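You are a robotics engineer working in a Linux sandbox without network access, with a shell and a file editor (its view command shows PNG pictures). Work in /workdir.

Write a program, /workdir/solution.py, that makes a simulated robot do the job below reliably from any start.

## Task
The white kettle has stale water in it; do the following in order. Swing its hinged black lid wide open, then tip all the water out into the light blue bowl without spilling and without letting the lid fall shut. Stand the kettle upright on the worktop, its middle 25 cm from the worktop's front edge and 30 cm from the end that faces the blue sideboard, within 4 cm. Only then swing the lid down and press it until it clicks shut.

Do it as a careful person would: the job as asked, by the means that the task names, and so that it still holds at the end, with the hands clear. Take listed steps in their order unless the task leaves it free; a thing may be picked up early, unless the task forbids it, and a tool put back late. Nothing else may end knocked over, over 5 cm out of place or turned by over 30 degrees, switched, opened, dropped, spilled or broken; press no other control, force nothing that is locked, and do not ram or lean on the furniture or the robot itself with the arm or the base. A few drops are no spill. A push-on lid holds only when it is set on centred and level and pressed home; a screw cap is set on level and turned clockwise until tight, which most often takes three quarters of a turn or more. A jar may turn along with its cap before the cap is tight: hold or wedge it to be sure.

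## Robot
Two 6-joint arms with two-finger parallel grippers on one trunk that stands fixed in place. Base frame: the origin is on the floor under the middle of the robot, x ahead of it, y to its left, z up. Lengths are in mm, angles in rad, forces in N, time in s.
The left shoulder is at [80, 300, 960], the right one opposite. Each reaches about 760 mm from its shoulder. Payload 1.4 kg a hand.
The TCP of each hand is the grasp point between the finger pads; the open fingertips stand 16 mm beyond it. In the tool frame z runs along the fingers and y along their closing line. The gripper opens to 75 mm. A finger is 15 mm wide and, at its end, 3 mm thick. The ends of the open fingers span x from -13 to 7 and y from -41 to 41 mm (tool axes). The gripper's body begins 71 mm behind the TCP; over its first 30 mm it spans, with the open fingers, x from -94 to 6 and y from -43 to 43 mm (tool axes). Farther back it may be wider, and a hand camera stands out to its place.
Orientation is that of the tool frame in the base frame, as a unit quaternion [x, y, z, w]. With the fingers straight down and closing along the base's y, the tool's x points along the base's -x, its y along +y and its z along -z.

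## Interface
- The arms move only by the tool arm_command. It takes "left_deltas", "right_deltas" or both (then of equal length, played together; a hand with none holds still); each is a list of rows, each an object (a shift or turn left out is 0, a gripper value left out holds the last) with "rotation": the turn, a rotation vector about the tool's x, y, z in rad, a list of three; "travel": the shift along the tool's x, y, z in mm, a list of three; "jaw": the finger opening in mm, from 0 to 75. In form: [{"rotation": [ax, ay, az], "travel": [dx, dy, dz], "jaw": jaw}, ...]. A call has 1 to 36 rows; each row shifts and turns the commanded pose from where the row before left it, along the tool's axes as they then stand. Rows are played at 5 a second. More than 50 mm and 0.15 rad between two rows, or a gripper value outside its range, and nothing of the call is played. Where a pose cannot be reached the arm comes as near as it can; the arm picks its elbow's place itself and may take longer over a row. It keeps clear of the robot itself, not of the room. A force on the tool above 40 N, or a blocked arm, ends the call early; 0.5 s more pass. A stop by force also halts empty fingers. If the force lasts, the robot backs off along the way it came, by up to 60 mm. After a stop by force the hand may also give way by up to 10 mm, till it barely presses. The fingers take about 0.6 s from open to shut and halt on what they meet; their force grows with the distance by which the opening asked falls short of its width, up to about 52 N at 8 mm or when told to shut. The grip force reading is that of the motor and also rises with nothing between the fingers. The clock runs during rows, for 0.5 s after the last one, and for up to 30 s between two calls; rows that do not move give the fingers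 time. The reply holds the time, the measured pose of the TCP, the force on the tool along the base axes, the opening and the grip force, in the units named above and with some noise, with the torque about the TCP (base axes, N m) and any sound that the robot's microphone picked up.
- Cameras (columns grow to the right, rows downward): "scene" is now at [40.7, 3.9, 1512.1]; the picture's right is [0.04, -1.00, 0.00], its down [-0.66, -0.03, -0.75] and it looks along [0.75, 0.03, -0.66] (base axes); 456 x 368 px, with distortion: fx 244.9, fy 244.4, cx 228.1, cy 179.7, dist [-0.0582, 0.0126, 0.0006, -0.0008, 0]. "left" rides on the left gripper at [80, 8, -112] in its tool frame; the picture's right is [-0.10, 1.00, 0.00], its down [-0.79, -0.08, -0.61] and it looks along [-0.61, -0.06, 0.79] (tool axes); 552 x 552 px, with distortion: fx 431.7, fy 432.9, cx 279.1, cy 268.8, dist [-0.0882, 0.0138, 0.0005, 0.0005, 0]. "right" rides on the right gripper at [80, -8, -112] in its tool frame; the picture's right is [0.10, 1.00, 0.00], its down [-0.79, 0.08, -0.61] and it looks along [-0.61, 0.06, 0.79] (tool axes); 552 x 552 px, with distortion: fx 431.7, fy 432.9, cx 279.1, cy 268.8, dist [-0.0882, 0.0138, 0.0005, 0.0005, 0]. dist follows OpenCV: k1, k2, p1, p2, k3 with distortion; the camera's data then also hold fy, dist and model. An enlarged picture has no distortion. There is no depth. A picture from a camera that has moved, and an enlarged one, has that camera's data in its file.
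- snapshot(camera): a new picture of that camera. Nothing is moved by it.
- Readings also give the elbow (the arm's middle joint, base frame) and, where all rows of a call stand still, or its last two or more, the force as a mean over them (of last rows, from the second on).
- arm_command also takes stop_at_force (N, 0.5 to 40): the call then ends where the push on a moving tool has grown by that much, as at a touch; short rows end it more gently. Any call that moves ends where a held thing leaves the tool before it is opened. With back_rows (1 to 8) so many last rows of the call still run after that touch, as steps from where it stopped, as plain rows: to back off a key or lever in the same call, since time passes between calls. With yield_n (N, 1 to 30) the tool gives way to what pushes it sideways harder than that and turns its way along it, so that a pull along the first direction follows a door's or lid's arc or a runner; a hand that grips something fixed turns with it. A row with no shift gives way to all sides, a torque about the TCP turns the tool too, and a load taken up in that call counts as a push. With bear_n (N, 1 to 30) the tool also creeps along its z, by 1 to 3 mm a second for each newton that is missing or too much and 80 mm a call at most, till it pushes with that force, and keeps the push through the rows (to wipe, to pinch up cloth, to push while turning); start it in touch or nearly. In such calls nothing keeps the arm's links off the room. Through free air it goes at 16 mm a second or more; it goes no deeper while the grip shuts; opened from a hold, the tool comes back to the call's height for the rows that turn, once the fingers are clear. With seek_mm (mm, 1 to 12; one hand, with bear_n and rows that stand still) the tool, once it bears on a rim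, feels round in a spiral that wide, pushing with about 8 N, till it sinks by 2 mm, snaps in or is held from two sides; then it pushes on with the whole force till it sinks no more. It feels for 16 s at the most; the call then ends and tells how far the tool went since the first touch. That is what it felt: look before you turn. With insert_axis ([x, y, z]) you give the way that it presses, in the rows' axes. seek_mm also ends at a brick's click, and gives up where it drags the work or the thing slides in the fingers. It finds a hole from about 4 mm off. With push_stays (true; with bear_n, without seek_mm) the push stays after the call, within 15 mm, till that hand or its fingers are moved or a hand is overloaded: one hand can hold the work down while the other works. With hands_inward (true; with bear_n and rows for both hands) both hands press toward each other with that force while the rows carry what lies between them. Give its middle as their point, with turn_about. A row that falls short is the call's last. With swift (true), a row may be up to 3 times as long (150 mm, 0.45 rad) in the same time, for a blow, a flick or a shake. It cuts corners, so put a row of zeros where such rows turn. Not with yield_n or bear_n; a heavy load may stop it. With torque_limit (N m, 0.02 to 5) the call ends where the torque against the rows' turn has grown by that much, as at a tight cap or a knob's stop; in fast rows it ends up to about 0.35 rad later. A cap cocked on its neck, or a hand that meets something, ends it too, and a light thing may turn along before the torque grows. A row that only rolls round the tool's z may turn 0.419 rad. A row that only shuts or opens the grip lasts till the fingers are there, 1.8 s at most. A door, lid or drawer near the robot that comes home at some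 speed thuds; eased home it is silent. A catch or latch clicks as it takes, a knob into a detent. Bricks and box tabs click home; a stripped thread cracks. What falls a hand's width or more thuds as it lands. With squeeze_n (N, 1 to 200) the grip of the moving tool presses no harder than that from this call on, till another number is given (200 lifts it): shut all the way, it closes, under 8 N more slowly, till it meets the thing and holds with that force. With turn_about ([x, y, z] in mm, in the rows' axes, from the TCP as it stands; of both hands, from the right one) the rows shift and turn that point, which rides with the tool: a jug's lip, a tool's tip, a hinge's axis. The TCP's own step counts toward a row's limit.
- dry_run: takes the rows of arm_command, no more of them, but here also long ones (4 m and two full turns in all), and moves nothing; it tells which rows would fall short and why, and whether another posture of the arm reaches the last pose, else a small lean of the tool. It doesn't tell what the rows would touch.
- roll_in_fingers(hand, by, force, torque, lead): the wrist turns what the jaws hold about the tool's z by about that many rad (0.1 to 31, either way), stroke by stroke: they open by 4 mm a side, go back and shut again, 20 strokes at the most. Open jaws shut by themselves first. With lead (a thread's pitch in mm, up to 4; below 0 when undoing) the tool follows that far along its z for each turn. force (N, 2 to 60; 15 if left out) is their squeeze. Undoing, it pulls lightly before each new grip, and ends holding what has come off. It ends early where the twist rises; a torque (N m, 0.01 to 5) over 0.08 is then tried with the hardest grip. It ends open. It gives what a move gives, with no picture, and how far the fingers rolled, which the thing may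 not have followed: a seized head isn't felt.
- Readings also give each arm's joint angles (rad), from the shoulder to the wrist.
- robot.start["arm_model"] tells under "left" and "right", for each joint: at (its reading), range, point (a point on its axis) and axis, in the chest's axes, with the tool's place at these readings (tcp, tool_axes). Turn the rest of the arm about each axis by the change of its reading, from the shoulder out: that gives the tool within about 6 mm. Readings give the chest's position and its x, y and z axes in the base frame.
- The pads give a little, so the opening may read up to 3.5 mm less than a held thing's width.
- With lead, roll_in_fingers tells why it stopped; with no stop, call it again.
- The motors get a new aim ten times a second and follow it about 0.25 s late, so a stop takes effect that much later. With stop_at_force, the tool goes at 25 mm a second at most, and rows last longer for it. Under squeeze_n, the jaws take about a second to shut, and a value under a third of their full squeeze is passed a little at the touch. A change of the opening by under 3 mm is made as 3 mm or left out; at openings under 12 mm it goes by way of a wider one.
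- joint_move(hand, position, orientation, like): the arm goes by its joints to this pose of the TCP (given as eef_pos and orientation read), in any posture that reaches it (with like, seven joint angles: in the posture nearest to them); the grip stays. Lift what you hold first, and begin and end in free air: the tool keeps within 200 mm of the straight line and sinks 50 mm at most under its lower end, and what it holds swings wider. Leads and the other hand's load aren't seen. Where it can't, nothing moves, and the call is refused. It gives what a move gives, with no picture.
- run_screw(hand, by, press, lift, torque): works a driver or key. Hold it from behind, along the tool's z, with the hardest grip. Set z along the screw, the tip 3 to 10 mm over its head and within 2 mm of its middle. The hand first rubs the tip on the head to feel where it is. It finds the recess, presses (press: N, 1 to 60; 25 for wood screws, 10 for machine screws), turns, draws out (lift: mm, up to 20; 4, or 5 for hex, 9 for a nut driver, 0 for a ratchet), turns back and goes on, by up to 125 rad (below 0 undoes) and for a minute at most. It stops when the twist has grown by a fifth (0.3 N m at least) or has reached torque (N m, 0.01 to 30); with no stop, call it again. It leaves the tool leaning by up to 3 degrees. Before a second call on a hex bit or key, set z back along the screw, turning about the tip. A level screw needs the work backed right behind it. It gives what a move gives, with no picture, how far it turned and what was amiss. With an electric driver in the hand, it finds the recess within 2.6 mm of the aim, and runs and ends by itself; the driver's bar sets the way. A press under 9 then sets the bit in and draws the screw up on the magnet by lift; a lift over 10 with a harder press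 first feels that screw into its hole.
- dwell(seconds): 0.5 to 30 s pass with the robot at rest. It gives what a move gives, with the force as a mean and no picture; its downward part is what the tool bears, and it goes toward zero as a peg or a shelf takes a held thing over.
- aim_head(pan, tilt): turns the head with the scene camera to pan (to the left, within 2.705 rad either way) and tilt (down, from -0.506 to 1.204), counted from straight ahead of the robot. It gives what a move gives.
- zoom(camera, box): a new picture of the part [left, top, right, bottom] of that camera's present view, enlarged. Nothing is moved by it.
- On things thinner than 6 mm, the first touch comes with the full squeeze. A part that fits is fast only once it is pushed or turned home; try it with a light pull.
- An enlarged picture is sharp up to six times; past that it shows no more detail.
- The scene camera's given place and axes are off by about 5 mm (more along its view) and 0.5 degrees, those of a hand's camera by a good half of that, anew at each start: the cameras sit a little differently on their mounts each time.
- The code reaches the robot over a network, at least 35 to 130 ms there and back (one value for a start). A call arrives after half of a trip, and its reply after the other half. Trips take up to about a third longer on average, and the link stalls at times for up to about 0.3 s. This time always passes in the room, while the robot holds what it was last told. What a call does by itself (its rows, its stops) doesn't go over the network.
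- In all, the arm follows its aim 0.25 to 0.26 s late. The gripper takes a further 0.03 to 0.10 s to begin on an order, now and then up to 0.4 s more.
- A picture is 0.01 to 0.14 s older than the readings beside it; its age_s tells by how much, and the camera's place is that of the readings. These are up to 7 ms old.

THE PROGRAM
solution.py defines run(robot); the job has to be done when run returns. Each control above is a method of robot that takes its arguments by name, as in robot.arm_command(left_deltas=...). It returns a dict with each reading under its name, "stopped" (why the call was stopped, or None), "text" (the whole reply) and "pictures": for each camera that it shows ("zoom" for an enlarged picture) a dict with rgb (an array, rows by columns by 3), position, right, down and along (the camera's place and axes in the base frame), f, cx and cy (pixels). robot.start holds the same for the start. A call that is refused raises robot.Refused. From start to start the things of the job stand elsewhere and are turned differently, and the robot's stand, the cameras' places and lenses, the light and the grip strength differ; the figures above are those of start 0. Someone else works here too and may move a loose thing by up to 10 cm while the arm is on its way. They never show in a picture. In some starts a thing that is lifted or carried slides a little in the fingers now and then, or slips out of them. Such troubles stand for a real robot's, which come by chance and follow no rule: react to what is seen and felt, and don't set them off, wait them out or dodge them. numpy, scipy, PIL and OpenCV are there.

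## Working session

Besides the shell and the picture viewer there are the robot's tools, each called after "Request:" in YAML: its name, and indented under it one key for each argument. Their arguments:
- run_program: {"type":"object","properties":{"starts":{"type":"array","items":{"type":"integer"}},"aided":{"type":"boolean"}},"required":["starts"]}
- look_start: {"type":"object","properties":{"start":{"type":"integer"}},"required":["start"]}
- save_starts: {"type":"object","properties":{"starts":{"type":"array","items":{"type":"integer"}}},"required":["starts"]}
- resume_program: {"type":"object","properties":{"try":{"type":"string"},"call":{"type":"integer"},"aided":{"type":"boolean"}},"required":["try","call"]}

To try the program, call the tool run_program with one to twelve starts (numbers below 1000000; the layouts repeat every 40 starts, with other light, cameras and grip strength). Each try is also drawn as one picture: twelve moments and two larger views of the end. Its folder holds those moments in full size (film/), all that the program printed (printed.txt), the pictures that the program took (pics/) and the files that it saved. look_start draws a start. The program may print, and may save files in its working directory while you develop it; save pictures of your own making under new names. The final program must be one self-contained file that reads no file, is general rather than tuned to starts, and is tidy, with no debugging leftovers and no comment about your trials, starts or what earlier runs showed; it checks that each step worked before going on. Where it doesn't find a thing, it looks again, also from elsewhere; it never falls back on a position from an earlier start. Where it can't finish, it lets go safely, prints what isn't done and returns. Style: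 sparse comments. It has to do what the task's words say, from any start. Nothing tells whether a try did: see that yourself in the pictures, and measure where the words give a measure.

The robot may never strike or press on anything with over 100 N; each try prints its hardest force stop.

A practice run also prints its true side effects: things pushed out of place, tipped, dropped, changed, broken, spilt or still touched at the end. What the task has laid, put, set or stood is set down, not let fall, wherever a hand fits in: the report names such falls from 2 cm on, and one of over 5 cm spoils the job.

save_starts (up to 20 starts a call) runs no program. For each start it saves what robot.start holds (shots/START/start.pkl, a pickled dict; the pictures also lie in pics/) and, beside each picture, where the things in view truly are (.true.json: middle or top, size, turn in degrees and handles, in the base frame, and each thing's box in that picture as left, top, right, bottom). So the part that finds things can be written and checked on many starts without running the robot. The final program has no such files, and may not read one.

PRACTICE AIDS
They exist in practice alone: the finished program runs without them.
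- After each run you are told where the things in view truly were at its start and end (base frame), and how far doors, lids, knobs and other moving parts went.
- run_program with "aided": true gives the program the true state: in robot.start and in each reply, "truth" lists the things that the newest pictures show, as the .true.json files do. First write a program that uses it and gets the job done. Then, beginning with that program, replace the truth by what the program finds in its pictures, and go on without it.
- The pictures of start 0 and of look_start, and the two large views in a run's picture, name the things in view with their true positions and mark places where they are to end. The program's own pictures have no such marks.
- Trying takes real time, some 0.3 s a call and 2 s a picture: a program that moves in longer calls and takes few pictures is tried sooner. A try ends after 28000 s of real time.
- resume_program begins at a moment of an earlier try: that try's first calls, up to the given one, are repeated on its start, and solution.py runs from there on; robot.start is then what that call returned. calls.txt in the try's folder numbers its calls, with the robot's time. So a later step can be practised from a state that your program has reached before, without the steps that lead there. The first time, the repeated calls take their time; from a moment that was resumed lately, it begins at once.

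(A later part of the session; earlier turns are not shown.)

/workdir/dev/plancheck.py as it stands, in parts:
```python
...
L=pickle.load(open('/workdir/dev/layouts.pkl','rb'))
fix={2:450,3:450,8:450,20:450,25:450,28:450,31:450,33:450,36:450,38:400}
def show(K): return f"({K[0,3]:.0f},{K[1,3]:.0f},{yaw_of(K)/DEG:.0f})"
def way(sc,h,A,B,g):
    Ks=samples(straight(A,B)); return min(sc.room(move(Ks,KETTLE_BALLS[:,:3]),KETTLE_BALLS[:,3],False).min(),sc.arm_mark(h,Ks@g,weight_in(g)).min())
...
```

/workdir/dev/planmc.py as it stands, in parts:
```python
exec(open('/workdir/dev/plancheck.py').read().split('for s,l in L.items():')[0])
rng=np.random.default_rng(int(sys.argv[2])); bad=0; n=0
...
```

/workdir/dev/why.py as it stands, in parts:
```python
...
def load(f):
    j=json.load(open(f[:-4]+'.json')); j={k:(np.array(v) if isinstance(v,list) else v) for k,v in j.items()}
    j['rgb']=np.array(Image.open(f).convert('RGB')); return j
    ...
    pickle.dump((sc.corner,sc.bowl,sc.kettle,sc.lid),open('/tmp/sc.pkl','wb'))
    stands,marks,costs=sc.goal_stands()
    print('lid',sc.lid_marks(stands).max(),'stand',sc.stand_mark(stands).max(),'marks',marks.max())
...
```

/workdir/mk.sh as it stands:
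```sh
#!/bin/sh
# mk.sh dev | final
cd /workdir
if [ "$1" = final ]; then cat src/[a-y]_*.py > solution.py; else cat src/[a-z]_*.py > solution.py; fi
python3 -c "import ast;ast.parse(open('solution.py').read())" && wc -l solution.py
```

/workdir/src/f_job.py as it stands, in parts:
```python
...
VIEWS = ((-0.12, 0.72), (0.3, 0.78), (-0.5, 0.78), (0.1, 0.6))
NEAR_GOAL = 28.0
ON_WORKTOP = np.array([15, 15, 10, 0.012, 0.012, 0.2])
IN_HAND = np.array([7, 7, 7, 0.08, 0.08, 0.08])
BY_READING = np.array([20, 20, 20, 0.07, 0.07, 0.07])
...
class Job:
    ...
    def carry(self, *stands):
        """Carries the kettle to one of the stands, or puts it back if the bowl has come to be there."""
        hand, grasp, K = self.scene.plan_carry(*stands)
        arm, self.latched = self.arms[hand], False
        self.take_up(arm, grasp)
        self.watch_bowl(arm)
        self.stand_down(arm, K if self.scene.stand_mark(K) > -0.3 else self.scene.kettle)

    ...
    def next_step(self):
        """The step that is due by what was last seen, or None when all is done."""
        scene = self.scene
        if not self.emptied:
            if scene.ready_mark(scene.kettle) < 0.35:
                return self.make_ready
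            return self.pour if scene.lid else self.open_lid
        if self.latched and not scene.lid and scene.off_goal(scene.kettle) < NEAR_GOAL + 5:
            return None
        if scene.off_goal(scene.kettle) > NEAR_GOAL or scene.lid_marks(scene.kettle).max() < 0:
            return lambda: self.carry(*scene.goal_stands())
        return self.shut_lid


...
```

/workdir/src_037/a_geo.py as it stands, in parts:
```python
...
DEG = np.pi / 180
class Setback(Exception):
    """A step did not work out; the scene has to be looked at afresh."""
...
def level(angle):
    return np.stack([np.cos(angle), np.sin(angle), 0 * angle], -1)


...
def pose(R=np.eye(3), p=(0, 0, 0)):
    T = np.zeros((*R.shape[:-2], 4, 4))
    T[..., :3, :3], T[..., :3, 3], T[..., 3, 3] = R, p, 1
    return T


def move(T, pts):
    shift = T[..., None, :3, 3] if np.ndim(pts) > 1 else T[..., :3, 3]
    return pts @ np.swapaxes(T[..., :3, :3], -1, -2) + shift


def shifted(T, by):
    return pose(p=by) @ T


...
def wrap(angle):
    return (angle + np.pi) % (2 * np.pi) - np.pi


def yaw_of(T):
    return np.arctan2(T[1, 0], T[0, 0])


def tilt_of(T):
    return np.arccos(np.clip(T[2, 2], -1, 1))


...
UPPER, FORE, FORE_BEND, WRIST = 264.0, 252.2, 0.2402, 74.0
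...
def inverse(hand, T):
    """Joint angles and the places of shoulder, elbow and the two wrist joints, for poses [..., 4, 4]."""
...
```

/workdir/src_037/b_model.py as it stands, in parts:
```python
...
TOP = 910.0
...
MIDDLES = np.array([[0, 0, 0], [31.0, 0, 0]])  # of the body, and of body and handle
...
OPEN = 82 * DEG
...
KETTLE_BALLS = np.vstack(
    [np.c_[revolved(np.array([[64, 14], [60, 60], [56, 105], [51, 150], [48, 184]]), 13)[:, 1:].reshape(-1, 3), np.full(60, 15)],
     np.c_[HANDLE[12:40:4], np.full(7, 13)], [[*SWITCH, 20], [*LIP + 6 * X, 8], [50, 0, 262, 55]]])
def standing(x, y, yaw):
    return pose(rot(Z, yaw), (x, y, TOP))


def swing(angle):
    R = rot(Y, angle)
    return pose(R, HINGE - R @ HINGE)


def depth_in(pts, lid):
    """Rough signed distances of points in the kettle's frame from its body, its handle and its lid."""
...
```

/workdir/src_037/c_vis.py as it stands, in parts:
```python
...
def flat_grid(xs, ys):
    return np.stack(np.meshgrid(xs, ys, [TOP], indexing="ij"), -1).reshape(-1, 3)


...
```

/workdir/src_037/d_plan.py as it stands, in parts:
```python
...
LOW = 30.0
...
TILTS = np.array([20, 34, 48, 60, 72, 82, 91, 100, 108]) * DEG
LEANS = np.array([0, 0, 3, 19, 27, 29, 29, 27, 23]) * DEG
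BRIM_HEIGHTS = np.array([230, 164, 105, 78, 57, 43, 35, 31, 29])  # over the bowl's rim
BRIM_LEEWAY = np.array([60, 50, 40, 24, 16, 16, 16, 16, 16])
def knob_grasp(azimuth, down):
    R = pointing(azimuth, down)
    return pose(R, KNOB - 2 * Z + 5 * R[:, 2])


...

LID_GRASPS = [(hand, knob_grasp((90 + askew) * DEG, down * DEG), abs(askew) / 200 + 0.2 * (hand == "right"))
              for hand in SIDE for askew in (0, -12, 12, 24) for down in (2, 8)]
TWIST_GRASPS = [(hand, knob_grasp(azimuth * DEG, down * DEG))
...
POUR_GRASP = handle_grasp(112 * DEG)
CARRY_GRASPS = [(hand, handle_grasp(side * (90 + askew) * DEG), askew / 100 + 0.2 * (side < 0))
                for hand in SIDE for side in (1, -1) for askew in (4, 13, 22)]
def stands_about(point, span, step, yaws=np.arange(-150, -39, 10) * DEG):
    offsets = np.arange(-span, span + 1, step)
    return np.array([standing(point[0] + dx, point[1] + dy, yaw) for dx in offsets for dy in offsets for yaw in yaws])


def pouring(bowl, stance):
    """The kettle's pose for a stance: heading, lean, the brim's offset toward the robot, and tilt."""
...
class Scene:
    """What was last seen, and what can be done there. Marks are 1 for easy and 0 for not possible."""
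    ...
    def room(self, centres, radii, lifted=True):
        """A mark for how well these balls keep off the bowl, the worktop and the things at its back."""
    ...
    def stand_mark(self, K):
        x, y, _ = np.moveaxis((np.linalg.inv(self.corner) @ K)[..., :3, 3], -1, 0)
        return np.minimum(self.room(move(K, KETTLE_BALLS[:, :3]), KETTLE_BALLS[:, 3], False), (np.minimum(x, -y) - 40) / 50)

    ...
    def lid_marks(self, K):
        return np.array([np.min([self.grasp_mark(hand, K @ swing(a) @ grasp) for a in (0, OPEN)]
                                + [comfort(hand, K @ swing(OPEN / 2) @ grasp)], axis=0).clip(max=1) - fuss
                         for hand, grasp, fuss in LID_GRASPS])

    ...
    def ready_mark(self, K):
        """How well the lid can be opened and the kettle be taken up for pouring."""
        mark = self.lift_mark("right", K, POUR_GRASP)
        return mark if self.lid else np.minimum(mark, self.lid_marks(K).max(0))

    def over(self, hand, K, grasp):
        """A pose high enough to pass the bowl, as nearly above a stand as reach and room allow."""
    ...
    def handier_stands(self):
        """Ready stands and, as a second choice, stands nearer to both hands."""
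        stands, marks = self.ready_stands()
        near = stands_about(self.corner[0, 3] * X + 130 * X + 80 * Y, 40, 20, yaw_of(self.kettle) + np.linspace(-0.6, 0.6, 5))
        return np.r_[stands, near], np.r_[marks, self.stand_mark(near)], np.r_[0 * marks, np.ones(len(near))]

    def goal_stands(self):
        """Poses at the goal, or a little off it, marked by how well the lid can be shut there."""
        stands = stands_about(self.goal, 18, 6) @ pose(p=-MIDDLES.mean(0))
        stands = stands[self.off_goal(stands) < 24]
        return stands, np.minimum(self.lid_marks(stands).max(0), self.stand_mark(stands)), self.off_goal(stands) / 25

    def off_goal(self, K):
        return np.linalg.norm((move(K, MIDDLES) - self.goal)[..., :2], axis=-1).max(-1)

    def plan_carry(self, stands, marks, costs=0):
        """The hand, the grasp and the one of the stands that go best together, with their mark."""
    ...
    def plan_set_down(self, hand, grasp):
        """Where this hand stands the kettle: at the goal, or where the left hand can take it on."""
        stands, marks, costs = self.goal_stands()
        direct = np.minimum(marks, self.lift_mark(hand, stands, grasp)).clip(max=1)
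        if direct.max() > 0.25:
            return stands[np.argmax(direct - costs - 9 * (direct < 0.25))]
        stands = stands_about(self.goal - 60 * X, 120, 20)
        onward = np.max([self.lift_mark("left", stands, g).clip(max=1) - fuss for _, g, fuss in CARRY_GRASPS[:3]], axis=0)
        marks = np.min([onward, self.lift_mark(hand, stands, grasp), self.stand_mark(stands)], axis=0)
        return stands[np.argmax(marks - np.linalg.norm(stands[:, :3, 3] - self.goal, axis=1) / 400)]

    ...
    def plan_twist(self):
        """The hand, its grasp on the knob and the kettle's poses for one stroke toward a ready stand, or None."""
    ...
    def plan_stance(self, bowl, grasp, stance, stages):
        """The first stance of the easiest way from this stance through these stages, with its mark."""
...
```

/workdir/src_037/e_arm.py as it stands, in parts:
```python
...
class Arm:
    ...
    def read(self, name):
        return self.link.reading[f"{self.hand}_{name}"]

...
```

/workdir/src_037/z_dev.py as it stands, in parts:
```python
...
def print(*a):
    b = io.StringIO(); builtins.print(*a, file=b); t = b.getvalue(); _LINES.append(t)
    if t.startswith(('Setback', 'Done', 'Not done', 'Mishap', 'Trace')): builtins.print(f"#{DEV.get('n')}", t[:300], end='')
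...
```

View /workdir/view/b4034.png

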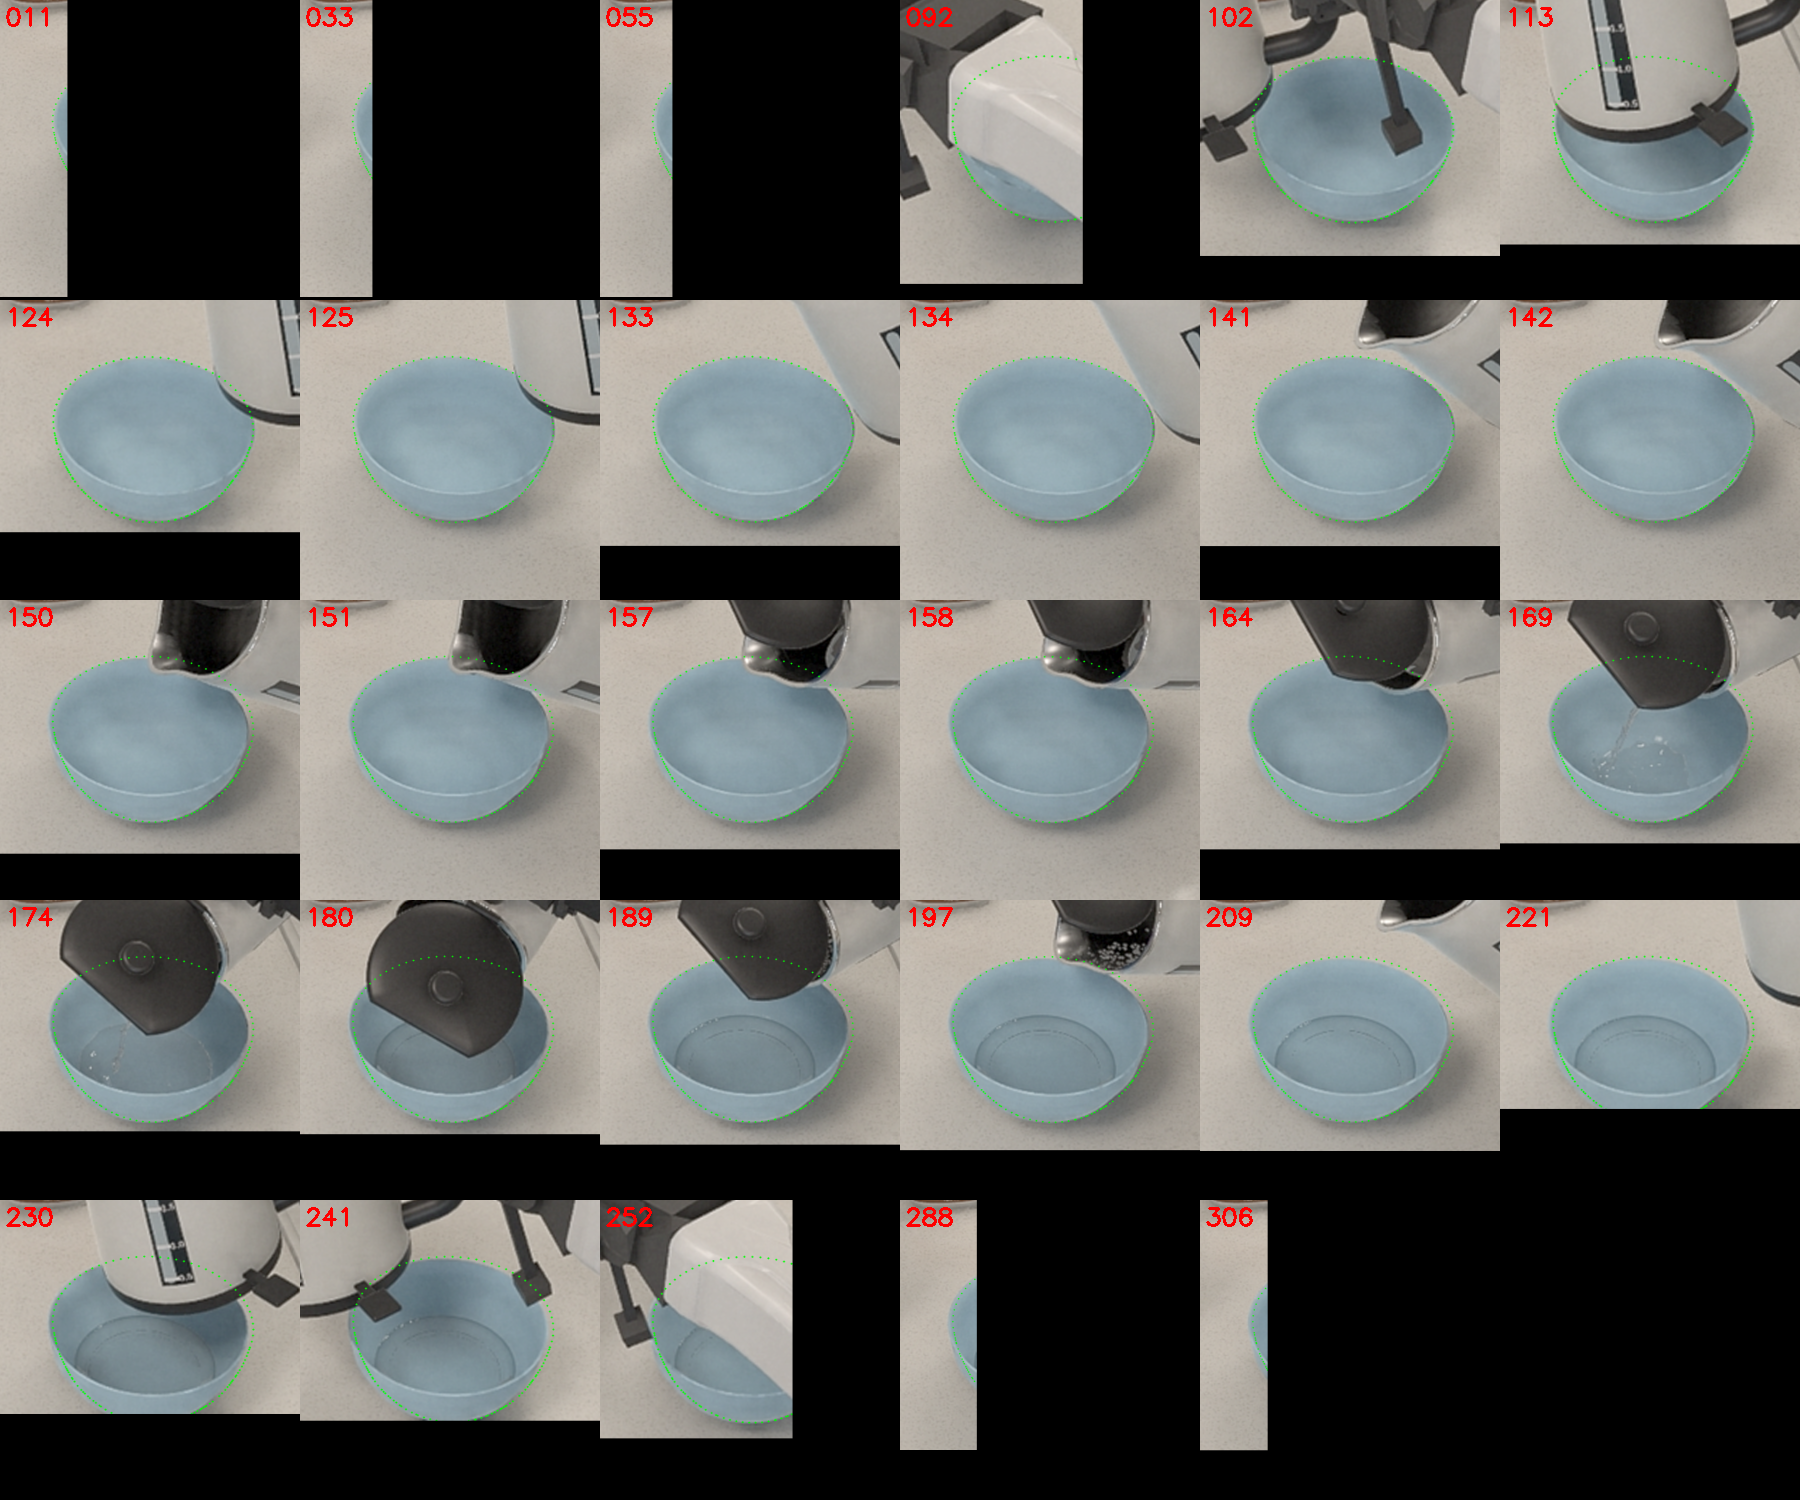

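```bash
cd /workdir && cat > /tmp/c.py <<'E'
import sys; sys.argv=['x']
__name__='m'
exec(open('/workdir/dev/why.py').read())
B=np.array([578,-138,910.]); rim=B+90*level(np.arange(72)*5*DEG)+82*Z
def clear(K,B=B):
    rim=B+90*level(np.arange(72)*5*DEG)+82*Z
    return depth_in(move(np.linalg.inv(K),rim),OPEN)[0].min()
for a in (-1,0,1,2):
    print(a,[round(clear(pouring(B,np.array([90*DEG,LEANS[i],4+BRIM_LEEWAY[i]*a,TILTS[i]])))) for i in range(9)])
# true clearances in the dev runs
import re
for f in sorted(glob.glob('/workdir/runs/03[456]_*/log.pkl')):
    L=pickle.load(open(f,'rb')); out=[]
    txt=open(f.replace('log.pkl','dev.txt')).read(); b=np.array([float(x) for x in re.findall(r'find_bowl \[ *(-?[\d.]+) +(-?[\d.]+)',txt)[-1]]+[910])
    for F in L['fits']:
        t=max(F['tries'],key=lambda t:t['share']); K=t['K']
        if tilt_of(K)>15*DEG and t['share']>0.4: out.append(f"{tilt_of(K)/DEG:.0f}:{clear(K,b):.0f}")
    print(f.split('/')[3][-9:],' '.join(out))
E
python3 /tmp/c.py
```

```text
-1 [32, 21, 21, 22, 24, 25, 29, 36, 44]
0 [36, 16, 18, 22, 23, 25, 29, 37, 44]
1 [32, 23, 22, 23, 24, 25, 29, 36, 43]
2 [36, 41, 34, 27, 25, 26, 30, 36, 36]
start1008 20:42 34:20 48:19 60:16 71:24 81:22 92:30 100:45 108:48 91:29 72:9 49:14 21:23
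start1024 19:39 34:17 48:18 60:17 71:29 82:28 92:22 101:40 108:55 91:32 71:23 49:23 20:39
start1030 19:39 34:15 48:18 60:18 71:28 81:23 91:24 104:40 108:39 90:28 71:22 48:17 20:32
4_start79 19:40 33:13 48:19 60:19 72:24 82:34 92:32 101:40 105:30 91:32 71:9 48:21 20:31
5_start18 19:40 19:40 21:29 34:19 48:17 60:18 71:24 81:19 91:20 100:32 108:40 91:28 72:25 48:32 20:35
5_start23 20:33 20:33 21:36 34:15 48:15 60:16 72:23 82:33 92:33 100:43 109:44 91:33 72:18 48:20 20:33
5_start33 19:40 19:42 20:38 33:21 48:19 60:17 71:22 82:32 91:31 102:54 108:47 91:23 72:22 49:25 20:31
5_start34 19:38 19:37 17:46 33:15 47:16 60:8 71:22 80:23 93:32 101:38 108:49 92:29 71:25 49:34 22:28 16:28
5_start37 19:39 20:40 20:37 34:21 48:22 60:21 71:35 81:30 93:27 101:44 109:45 91:31 72:23 47:18 20:37
35_start5 19:46 20:45 20:40 33:23 48:21 60:19 71:29 81:40 91:32 100:51 108:35 91:36 72:14 48:23 20:32
start2000 19:38 34:17 48:11 60:22 71:22 82:24 93:29 101:50 109:52 91:32 71:17 48:23 20:28
start2001 19:41 33:10 48:17 60:20 71:24 84:28 90:32 99:44 108:46 91:29 71:25 48:12 20:35
start2002 19:43 34:17 48:19 61:14 71:30 81:35 91:34 100:52 108:52 91:15 72:26 48:22 21:27
start2003 19:37 34:20 48:17 61:14 71:20 81:23 90:20 99:30 106:46 93:21 73:31 46:43 21:26
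start2004 20:39 34:18 47:13 60:22 72:23 82:25 95:42 101:46 107:46 91:30 72:21 48:18 20:35
start2007 20:38 34:22 48:21 59:20 71:24 81:38 92:35 100:42 109:53 91:23 72:18 49:21 20:32
start2009 20:40 34:18 48:23 60:21 70:33 80:29 91:24 100:47 108:51 91:30 72:14 49:18 20:33
start2011 19:41 34:14 48:21 59:21 71:24 82:33 94:33 101:38 108:38 91:38 71:24 48:17 20:34
start2013 19:43 34:16 48:13 61:9 72:20 81:36 90:31 100:37 108:44 93:27 72:30 48:29 20:32
start2014 20:39 34:18 48:16 60:19 72:25 81:41 91:29 100:47 108:42 91:36 72:13 48:13 20:38
start2017 18:44 33:12 48:20 61:18 72:27 82:32 91:33 100:48 109:50 91:37 71:18 49:22 21:27 16:29
start2021 21:35 34:17 48:22 59:25 71:27 82:29 92:34 102:52 109:52 92:27 72:22 49:15 20:33
```

```bash
cd /workdir && cat > /tmp/d.py <<'E'
exec(open('/workdir/dev/lib.py').read())
def spare(hand,T):
    j=inverse(hand,T)[1]; return UPPER+FORE-np.linalg.norm(j[...,2,:]-j[...,0,:],axis=-1)
sc=Scene(*pickle.load(open('/tmp/sc.pkl','rb')),[])
yaws=np.arange(-140,-94,5)*DEG
print('yaw      ',(yaws/DEG).round())
S=stands_about(sc.goal-[18,-6,0],0,1,yaws)@pose(p=-MIDDLES.mean(0))
for hand,grasp,fuss in CARRY_GRASPS[:3]: print('carry',hand,np.round(np.minimum(spare(hand,S@grasp),spare(hand,shifted(S,LOW*Z)@grasp))))
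for askew in (0,6,12,18,24,30):
    for down in (-3,2,8):
        g=knob_grasp((90+askew)*DEG,down*DEG)
        m=np.array([spare('left',S@swing(a)@g) for a in np.linspace(0,OPEN,5)])
        print(askew,down,m.min(0).round(), m[:,4].round())
E
python3 /tmp/d.py
```

```text
yaw       [-140. -135. -130. -125. -120. -115. -110. -105. -100.  -95.]
carry left [123. 121. 117. 112. 105.  97.  87.  77.  65.  52.]
carry left [130. 126. 120. 113. 103.  93.  81.  68.  54.  39.]
carry left [134. 127. 119. 109.  97.  85.  71.  56.  40.  23.]
0 -3 [52. 63. 73. 82. 87. 91. 91. 86. 79. 68.] [ 90.  87.  89.  96. 108.]
0 2 [39. 50. 60. 69. 75. 79. 79. 76. 69. 59.] [ 77.  75.  80.  90. 105.]
0 8 [21. 32. 42. 50. 58. 62. 64. 60. 55. 45.] [ 58.  59.  67.  81. 100.]
6 -3 [63. 73. 81. 89. 95. 99. 99. 96. 89. 78.] [ 95.  96. 101. 109. 120.]
6 2 [50. 60. 68. 76. 82. 86. 87. 85. 78. 69.] [ 82.  84.  91. 103. 117.]
6 8 [32. 42. 50. 57. 63. 68. 70. 68. 62. 54.] [ 63.  68.  78.  94. 112.]
12 -3 [ 73.  81.  88.  94.  99. 102. 103. 101.  95.  85.] [ 99. 102. 109. 119. 129.]
12 2 [60. 68. 75. 81. 85. 89. 91. 89. 83. 74.] [ 85.  91. 100. 113. 126.]
12 8 [41. 49. 56. 62. 67. 70. 72. 71. 67. 59.] [ 67.  75.  87. 104. 121.]
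18 -3 [ 80.  87.  93.  97. 100. 102. 102. 101.  96.  87.] [100. 107. 115. 125. 134.]
18 2 [67. 74. 79. 84. 87. 88. 89. 87. 84. 76.] [ 87.  95. 107. 119. 132.]
18 8 [49. 56. 61. 65. 68. 70. 70. 69. 66. 60.] [ 68.  79.  94. 111. 126.]
24 -3 [86. 91. 95. 98. 99. 99. 98. 95. 91. 84.] [ 99. 108. 118. 127. 135.]
24 2 [73. 78. 82. 85. 86. 86. 85. 82. 78. 73.] [ 86.  98. 110. 122. 133.]
24 8 [55. 60. 63. 66. 67. 67. 66. 63. 59. 54.] [ 67.  82.  98. 114. 128.]
30 -3 [90. 94. 96. 97. 97. 95. 92. 88. 82. 76.] [ 97. 108. 118. 126. 132.]
30 2 [77. 80. 83. 83. 83. 81. 79. 74. 69. 63.] [ 83.  97. 111. 121. 130.]
30 8 [59. 62. 64. 65. 65. 63. 60. 56. 51. 44.] [ 65.  82. 100. 114. 125.]
```

```bash
cd /workdir && python3 dev/why.py 038_start4035 >/dev/null; python3 /tmp/d.py
```

```text
yaw       [-140. -135. -130. -125. -120. -115. -110. -105. -100.  -95.]
carry left [ 48.  45.  41.  35.  28.  19.   9.  -3. -15. -28.]
carry left [ 55.  50.  43.  35.  25.  14.   2. -11. -26. -41.]
carry left [ 58.  50.  41.  31.  19.   6.  -9. -24. -40. -57.]
0 -3 [-15.  -5.   5.  13.  19.  21.  20.  14.   4.  -7.] [21. 19. 21. 27. 36.]
0 2 [-27. -16.  -7.   1.   8.  11.  10.   5.  -4. -16.] [ 9.  8. 12. 21. 33.]
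0 8 [-44. -33. -24. -15.  -8.  -5.  -5.  -9. -18. -29.] [-8. -8. -1. 12. 28.]
6 -3 [-5.  4. 12. 19. 25. 28. 27. 22. 13.  2.] [25. 26. 30. 37. 47.]
6 2 [-17.  -8.   1.   7.  13.  17.  17.  13.   4.  -8.] [13. 15. 22. 32. 44.]
6 8 [-33. -24. -16.  -9.  -4.   1.   1.  -3. -10. -21.] [-4.  0.  9. 23. 38.]
12 -3 [ 4. 12. 18. 24. 28. 31. 31. 26. 18.  7.] [28. 31. 37. 45. 54.]
12 2 [-8. -0.  6. 12. 16. 18. 19. 16.  8. -3.] [16. 21. 29. 39. 51.]
12 8 [-25. -17. -11.  -5.  -1.   1.   3.  -0.  -6. -17.] [-1.  6. 17. 31. 45.]
18 -3 [11. 17. 22. 26. 28. 29. 29. 26. 18.  8.] [28. 34. 41. 49. 57.]
18 2 [-1.  5. 10. 14. 16. 17. 17. 15.  9. -2.] [16. 24. 33. 44. 54.]
18 8 [-18. -12.  -7.  -3.  -1.   0.  -0.  -2.  -7. -16.] [-1.  9. 22. 35. 48.]
24 -3 [16. 21. 24. 26. 27. 26. 24. 21. 15.  3.] [27. 34. 42. 49. 56.]
24 2 [ 4.  9. 12. 14. 15. 14. 12.  9.  4. -6.] [15. 25. 35. 45. 53.]
24 8 [-13.  -8.  -5.  -3.  -2.  -3.  -5.  -8. -13. -19.] [-2. 10. 24. 37. 48.]
30 -3 [19. 22. 24. 24. 23. 21. 17. 12.  7. -5.] [23. 32. 40. 46. 51.]
30 2 [  7.  10.  12.  12.  11.   9.   5.   1.  -5. -14.] [11. 23. 34. 42. 49.]
30 8 [-10.  -7.  -5.  -5.  -6.  -8. -12. -16. -22. -29.] [-6.  9. 24. 35. 44.]
```

```bash
cd /workdir && python3 - <<'E'
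def edit(p,pairs):
    s=open(p).read()
    for a,b in pairs:
        assert s.count(a)==1,a
        s=s.replace(a,b)
    open(p,'w').write(s)
edit('src/d_plan.py',[
('[230, 164, 105, 78, 57, 43, 35, 31, 29]','[236, 192, 125, 91, 63, 45, 35, 31, 29]'),
('''LID_GRASPS = [(hand, knob_grasp((90 + askew) * DEG, down * DEG), abs(askew) / 200 + 0.2 * (hand == "right"))
              for hand in SIDE for askew in (0, -12, 12, 24) for down in (2, 8)]''',
'''LID_GRASPS = [(hand, knob_grasp((90 + askew) * DEG, down * DEG), abs(askew) / 200 + (hand == "right") / 5 + (down < 0) / 4)
              for hand in SIDE for askew in (0, -12, 12, 24) for down in (2, 8, -2)]'''),
('''    def goal_stands(self):
        """Poses at the goal, or a little off it, marked by how well the lid can be shut there."""
        stands = stands_about(self.goal, 18, 6) @ pose(p=-MIDDLES.mean(0))
        stands = stands[self.off_goal(stands) < 24]
        return stands, np.minimum(self.lid_marks(stands).max(0), self.stand_mark(stands)), self.off_goal(stands) / 25
''','''    def goal_stands(self, least):
        """Poses at the goal or a little off it, with marks and costs; the lid's mark there has to pass the least."""
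        nudges = flat_grid((-4, 0, 4), range(-18, 19, 6)) - TOP * Z - MIDDLES.mean(0)
        stands = np.array([standing(*self.goal[:2], yaw * DEG) @ pose(p=nudge) for yaw in range(-150, -39, 5) for nudge in nudges])
        stands = stands[self.off_goal(stands) < 24]
        lid = self.lid_marks(stands).max(0)
        return stands, np.minimum(lid - least, self.stand_mark(stands)), self.off_goal(stands) / 25 - lid.clip(max=0.7)
'''),
('stands, marks, costs = self.goal_stands()','stands, marks, costs = self.goal_stands(0)'),
])
edit('src/f_job.py',[
('''scene.lid_marks(scene.kettle).max() < 0:
            return lambda: self.carry(*scene.goal_stands())''','''scene.lid_marks(scene.kettle).max() < STRETCHED - 0.3:
            return lambda: self.carry(*scene.goal_stands(STRETCHED))'''),
('NEAR_GOAL = 28.0\n','NEAR_GOAL = 28.0\nSTRETCHED = -0.7  # the mark of a hold that takes the whole length of the arm\n'),
])
edit('dev/plancheck.py',[('fix={2:450,3:450,8:450,20:450,25:450,28:450,31:450,33:450,36:450,38:400}','fix={2:450,3:500,8:450,20:450,25:500,28:450,31:450,33:450,36:500,38:400,39:400}'),('sc.goal_stands()','sc.goal_stands(STRETCHED)')])
edit('dev/planmc.py',[('sc.goal_stands()','sc.goal_stands(STRETCHED)')])
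edit('dev/why.py',[('sc.goal_stands()','sc.goal_stands(STRETCHED)')])
E
cat > dev/planerr.py <<'E'
# planner under a common camera error: planerr.py ex ey
exec(open('/workdir/dev/plancheck.py').read().split('for s,l in L.items():')[0])
e=np.array([float(sys.argv[1]),float(sys.argv[2]),0]); verbose=len(sys.argv)>3
for s,l in L.items():
    if verbose and str(s) not in sys.argv[3:]: continue
    W=pose(p=(430 if l['W'][0,3]<455 else 480, fix.get(s,round((l['W'][1,3]-5)/50)*50),TOP))
    sc=Scene(shifted(W,e),np.r_[l['B'][:2],TOP]+e,shifted(l['K'],e),0.0,[])
    out=f"{s} K{show(sc.kettle)} B{sc.bowl[:2].round()} g{sc.goal[:2]} |"; ws=[]
    try:
        for i in range(8):
            m=sc.ready_mark(sc.kettle)
            if m>0.35: break
            p=sc.plan_twist()
            if p: h,g,route=p; sc.kettle=route[-1]; out+=f" {h[0]}{len(route)}->{show(sc.kettle)}"
            else: h,g,K=sc.plan_carry(*sc.handier_stands()); w=way(sc,h,shifted(sc.kettle,LOW*Z),shifted(K,LOW*Z),g); ws.append(w); out+=f" CARRY {h[0]}{show(K)} w{w:.1f}"; sc.kettle=K
        else: raise Setback('never ready')
        out+=f" ready {m:.1f} lid#{np.argmax(sc.lid_marks(sc.kettle))}"
        sc.lid=OPEN; g=POUR_GRASP; H=sc.over('right',sc.kettle,g); st=np.array([wrap(yaw_of(H)+np.pi),0,40,0]); S=[];M=[]
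        for i in range(len(TILTS)):
            st,m=sc.plan_stance(sc.bowl,g,st,range(i,len(TILTS))); S.append(st); M.append(m)
        S=np.array(S); P=pouring(sc.bowl,S[0]); rm=sc.room(move(pouring(sc.bowl,S),KETTLE_BALLS[:,:3]),KETTLE_BALLS[:,3]).min()
        ws+=[way(sc,'right',shifted(sc.kettle,LOW*Z),H,g),way(sc,'right',H,P,g),min(M),rm]; out+=f" pour {np.round(ws[-4:],1)} M{np.round(M,1)} a{S[4::2,2]}"
        sc.kettle=sc.plan_set_down('right',g); H=sc.over('right',sc.kettle,g)
        ws+=[way(sc,'right',P,H,g),way(sc,'right',shifted(sc.kettle,LOW*Z),H,g)]; out+=f" down {show(sc.kettle)} {np.round(ws[-2:],1)}"
        if sc.off_goal(sc.kettle)>25:
            h,g,K=sc.plan_carry(*sc.goal_stands(STRETCHED)); w=way(sc,h,shifted(sc.kettle,LOW*Z),shifted(K,LOW*Z),g); ws.append(w); sc.kettle=K; out+=f" {h[0]} {show(K)} w{w:.1f}"
        lm=sc.lid_marks(sc.kettle); out+=f" off {sc.off_goal(sc.kettle):.0f} lid#{np.argmax(lm)} {lm.max():.1f}"; ws.append(lm.max())
        if min(ws)<0.1 or verbose or 'CARRY' in out: raise Setback('low mark' if min(ws)<0.1 else '')
    except Setback as x: print(out,'!!',x,flush=True)
print('done',e)
E
export OMP_NUM_THREADS=1; python3 dev/planerr.py 0 0 3 8 18 23 27 35 36 34 & python3 dev/planerr.py 15 4 27 35 32 20 3 > /tmp/e2.txt; wait; cat /tmp/e2.txt
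```

```text
3 K(642,130,47) B[ 781. -139.] g[730. 200.] | l33->(642,130,-42) l61->(642,130,-120) ready 0.9 lid#0 pour [0.7 0.6 0.6 0. ] M[0.6 0.9 1.  0.8 0.8 0.9 0.8 0.7 0.7] a[20. 20. 20.] down (590,180,-120) [0.6 0.9] l (737,214,-115) w0.8 off 16 lid#6 0.7 !! low mark
8 K(649,181,80) B[ 654. -160.] g[730. 150.] | l27->(623,181,-7) l49->(599,181,-97) ready 0.9 lid#0 pour [0.7 0.7 0.8 0.6] M[0.9 0.8 1.1 2.2 2.8 2.6 1.9 1.2 0.8] a[4. 4. 4.] down (590,150,-120) [0.8 0.8] l (731,167,-115) w0.9 off 17 lid#6 0.7 !! 
18 K(585,62,86) B[ 731. -218.] g[680.  50.] | l29->(571,62,153) l61->(571,62,-130) ready 1.0 lid#0 pour [1.4 1.4 0.6 0.1] M[1.5 0.8 0.8 1.3 1.9 2.  1.4 0.7 0.6] a[ 4.  4. 20.] down (685,65,-110) [0.7 0.7] off 16 lid#6 0.9 !! low mark
23 K(541,183,-75) B[ 666. -234.] g[680.  50.] | ready 0.9 lid#0 pour [0.7 0.7 0.6 0.6] M[1.  1.  1.3 2.2 2.8 2.6 1.8 1.  0.6] a[ 4.  4. 20.] down (685,65,-110) [0.7 0.7] off 16 lid#6 0.9 !! 
27 K(571,-31,75) B[ 762. -255.] g[730. 100.] | r38->(571,-31,164) l61->(571,-31,-140) ready 1.0 lid#0 pour [1.8 1.1 0.7 0.1] M[1.1 0.8 1.  1.1 1.3 1.4 1.4 0.8 0.7] a[4. 4. 4.] down (690,100,-110) [0.9 0.8] l (727,119,-120) w0.9 off 20 lid#8 0.6 !! low mark
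34 K(637,181,174) B[ 589. -136.] g[680. 150.] | l61->(607,181,-110) ready 0.9 lid#0 pour [0.8 0.8 0.8 0.6] M[2.  1.4 1.8 2.9 3.5 2.7 1.9 1.2 0.8] a[4. 4. 4.] down (660,130,-100) [0.8 0.8] l (683,165,-100) w0.9 off 16 lid#0 1.0 !! 
35 K(622,41,36) B[ 766. -221.] g[730. 100.] | l32->(622,41,-50) l61->(622,41,-130) ready 1.0 lid#0 pour [1.  0.9 0.6 0.1] M[0.9 0.7 0.9 1.  1.1 1.3 1.2 0.7 0.6] a[4. 4. 4.] down (690,100,-110) [0.9 0.8] l (727,119,-120) w0.9 off 20 lid#8 0.6 !! low mark
36 K(654,112,136) B[ 774. -199.] g[730. 200.] | l19->(654,112,59) l33->(654,112,-36) l61->(654,112,-120) ready 0.9 lid#0 pour [0.8 0.8 0.7 0.1] M[0.8 1.  1.  0.7 0.9 1.  0.9 0.7 0.7] a[ 4.  4. 20.] down (590,180,-120) [0.8 0.9] l (737,214,-115) w0.8 off 16 lid#6 0.7 !! low mark
done [0. 0. 0.]
3 K(657,134,47) B[ 796. -135.] g[745. 204.] | l35->(657,134,-42) l61->(657,134,-110) ready 0.9 lid#0 pour [0.7 0.7 0.5 0. ] M[0.8 0.5 0.6 0.9 0.8 0.9 0.8 0.6 0.6] a[20. 20. 20.] down (605,164,-120) [0.7 0.7] l (745,221,-110) w0.9 off 17 lid#8 0.6 !! low mark
20 K(677,125,62) B[ 755. -218.] g[745. 154.] | l28->(650,125,-24) l61->(620,125,-120) ready 1.0 lid#0 pour [0.8 0.8 0.4 0.4] M[0.8 0.9 1.1 1.2 1.4 1.5 1.5 0.8 0.4] a[ 4.  4. 20.] down (605,154,-120) [0.8 0.9] l (741,173,-115) w0.8 off 20 lid#8 0.5 !! 
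27 K(586,-27,75) B[ 777. -251.] g[745. 104.] | r37->(586,-27,162) l61->(586,-27,-140) ready 1.0 lid#0 pour [1.8 0.7 0.4 0.1] M[0.7 0.4 0.7 0.8 0.9 1.  1.  0.8 0.7] a[4. 4. 4.] down (605,104,-130) [0.7 0.7] l (737,126,-120) w0.7 off 24 lid#8 0.3 !! low mark
32 K(623,106,-163) B[ 638. -217.] g[745. 104.] | l61->(623,106,-130) ready 1.0 lid#0 pour [0.8 0.8 0.8 0.6] M[1.9 1.3 1.6 2.6 3.1 2.7 2.  1.3 0.8] a[4. 4. 4.] down (605,104,-130) [0.7 0.7] l (737,126,-120) w0.7 off 24 lid#8 0.3 !! 
35 K(637,45,36) B[ 781. -217.] g[745. 104.] | l31->(637,45,-47) l61->(637,45,-130) ready 1.0 lid#0 pour [0.8 0.7 0.7 0.1] M[0.7 0.9 0.8 1.1 1.1 0.9 0.8 0.8 0.8] a[20.  4. 20.] down (605,104,-130) [0.7 0.7] l (737,126,-120) w0.7 off 24 lid#8 0.3 !! low mark
done [15.  4.  0.]
```

```bash
cd /workdir && sed -i 's/min(M),rm\]; out+=f" pour/min(M),rm+0.15]; out+=f" pour/' dev/planerr.py && export OMP_NUM_THREADS=1; (python3 dev/planerr.py 25 -12 > /tmp/e1.txt; python3 dev/planerr.py -25 12 > /tmp/e3.txt) & (python3 dev/planerr.py 25 12 > /tmp/e2.txt; python3 dev/planerr.py -25 -12 > /tmp/e4.txt); wait; cat /tmp/e[1-4].txt
```

```text
10 K(741,98,-174) B[ 610. -264.] g[755. 138.] | CARRY l(681,98,-120) w0.9 ready 0.9 lid#0 pour [0.9 0.9 0.8 0.8] M[1.8 1.3 1.7 2.9 3.4 2.7 2.  1.2 0.8] a[4. 4. 4.] down (615,138,-120) [1. 1.] l (747,160,-120) w0.8 off 24 lid#8 0.2 !! 
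13 K(657,58,162) B[ 746. -307.] g[705.  38.] | CARRY r(545,40,162) w1.5 l61->(545,40,-130) ready 1.0 lid#0 pour [1.9 1.2 0.7 0.2] M[1.2 0.9 1.  1.  1.7 1.8 1.5 0.8 0.7] a[4. 4. 4.] down (701,57,-115) [0.8 0.8] off 20 lid#6 0.7 !! 
25 K(725,154,-178) B[ 747. -165.] g[755. 188.] | CARRY l(635,94,-130) w1.4 ready 1.0 lid#0 pour [0.8 0.8 0.6 0.4] M[1.1 0.9 1.1 1.2 1.4 1.5 1.4 0.9 0.6] a[ 4.  4. 20.] down (615,148,-120) [0.8 0.8] l (743,209,-110) w0.8 off 24 lid#8 0.6 !! 
27 K(596,-43,75) B[ 787. -267.] g[755.  88.] | r39->(596,-43,167) l61->(596,-43,-140) ready 1.0 lid#0 pour [1.9 0.7 0.7 0.3] M[0.7 0.8 0.8 1.1 1.1 0.8 0.7 0.8 0.7] a[20.  4. 20.] down (615,88,-130) [0.7 0.9] l (747,110,-120) w0.1 off 24 lid#8 -0.2 !! low mark
32 K(633,90,-163) B[ 648. -233.] g[755.  88.] | l61->(633,90,-130) ready 1.0 lid#0 pour [1.  1.  0.8 0.8] M[1.9 1.3 1.4 2.5 2.9 2.7 2.  1.3 0.8] a[4. 4. 4.] down (615,88,-130) [0.9 0.9] l (747,110,-120) w0.1 off 24 lid#8 -0.2 !! low mark
35 K(647,29,36) B[ 791. -233.] g[755.  88.] | l25->(647,29,-34) l43->(647,29,-108) ready 0.9 lid#6 pour [1.2 0.7 0.6 0.2] M[0.7 1.  1.1 0.9 0.9 1.  1.  0.8 0.6] a[20. 20. 20.] down (615,88,-130) [0.7 0.9] l (747,110,-120) w0.1 off 24 lid#8 -0.2 !! low mark
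38 K(664,97,111) B[ 774. -250.] g[755.  88.] | l19->(655,97,39) l30->(640,97,-43) l61->(640,97,-130) ready 1.0 lid#0 pour [0.7 0.7 0.5 0.4] M[0.8 0.5 0.8 0.8 1.  1.1 1.1 0.8 0.5] a[ 4.  4. 20.] down (615,88,-130) [0.8 0.9] l (747,110,-120) w0.1 off 24 lid#8 -0.2 !! low mark
done [ 25. -12.   0.]
10 K(741,122,-174) B[ 610. -240.] g[755. 162.] | CARRY l(681,92,-120) w0.9 ready 0.9 lid#0 pour [1.  1.  0.9 0.8] M[1.6 1.  1.5 2.8 3.4 2.7 2.1 1.3 0.9] a[4. 4. 4.] down (615,162,-120) [0.9 0.9] l (745,184,-115) w0.8 off 24 lid#8 0.4 !! 
13 K(657,82,162) B[ 746. -283.] g[705.  62.] | CARRY r(545,40,162) w1.2 l61->(545,40,-130) ready 1.0 lid#0 pour [1.9 1.3 0.6 0.2] M[1.3 0.8 0.9 1.  1.7 1.8 1.6 0.7 0.6] a[4. 4. 4.] down (706,79,-115) [0.8 0.7] off 17 lid#6 0.8 !! 
25 K(725,178,-178) B[ 747. -141.] g[755. 212.] | CARRY l(605,178,-110) w1.4 ready 1.0 lid#0 pour [0.9 0.8 0.6 0.4] M[0.8 0.8 1.  1.1 1.3 1.4 1.3 0.8 0.6] a[ 4.  4. 20.] down (615,152,-120) [0.7 0.7] l (749,231,-110) w0.8 off 20 lid#8 0.5 !! 
27 K(596,-19,75) B[ 787. -243.] g[755. 112.] | r37->(596,-19,162) l61->(596,-19,-140) ready 1.0 lid#0 pour [1.5 0.7 0.7 0.3] M[0.7 0.8 0.8 1.  1.  1.2 1.1 0.9 0.7] a[20. 20. 20.] down (615,112,-130) [0.7 0.8] l (747,134,-120) w0.5 off 24 lid#8 0.0 !! low mark
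32 K(633,114,-163) B[ 648. -209.] g[755. 112.] | l61->(633,114,-130) ready 1.0 lid#0 pour [0.8 0.8 0.9 0.8] M[1.9 1.4 1.4 2.5 2.9 2.7 2.  1.3 0.9] a[4. 4. 4.] down (615,112,-130) [0.8 0.8] l (747,134,-120) w0.5 off 24 lid#8 0.0 !! low mark
35 K(647,53,36) B[ 791. -209.] g[755. 112.] | l30->(647,53,-44) l61->(647,53,-130) ready 1.0 lid#0 pour [0.7 0.7 0.7 0.2] M[0.7 1.  1.1 0.8 0.8 1.  0.9 0.7 0.7] a[20. 20. 20.] down (615,112,-130) [0.7 0.8] l (747,134,-120) w0.5 off 24 lid#8 0.0 !! low mark
38 K(664,121,111) B[ 774. -226.] g[755. 112.] | l23->(664,121,26) l36->(664,121,-59) l61->(664,121,-120) ready 0.9 lid#0 pour [0.9 0.7 0.5 0.3] M[0.7 0.5 0.7 0.8 1.  1.1 1.  0.8 0.6] a[4. 4. 4.] down (615,112,-130) [0.7 0.8] l (747,134,-120) w0.5 off 24 lid#8 0.0 !! low mark
done [25. 12.  0.]
done [-25.  12.   0.]
done [-25. -12.   0.]
```

```bash
cd /workdir && ./mk.sh dev
```

```text
1361 solution.py
```

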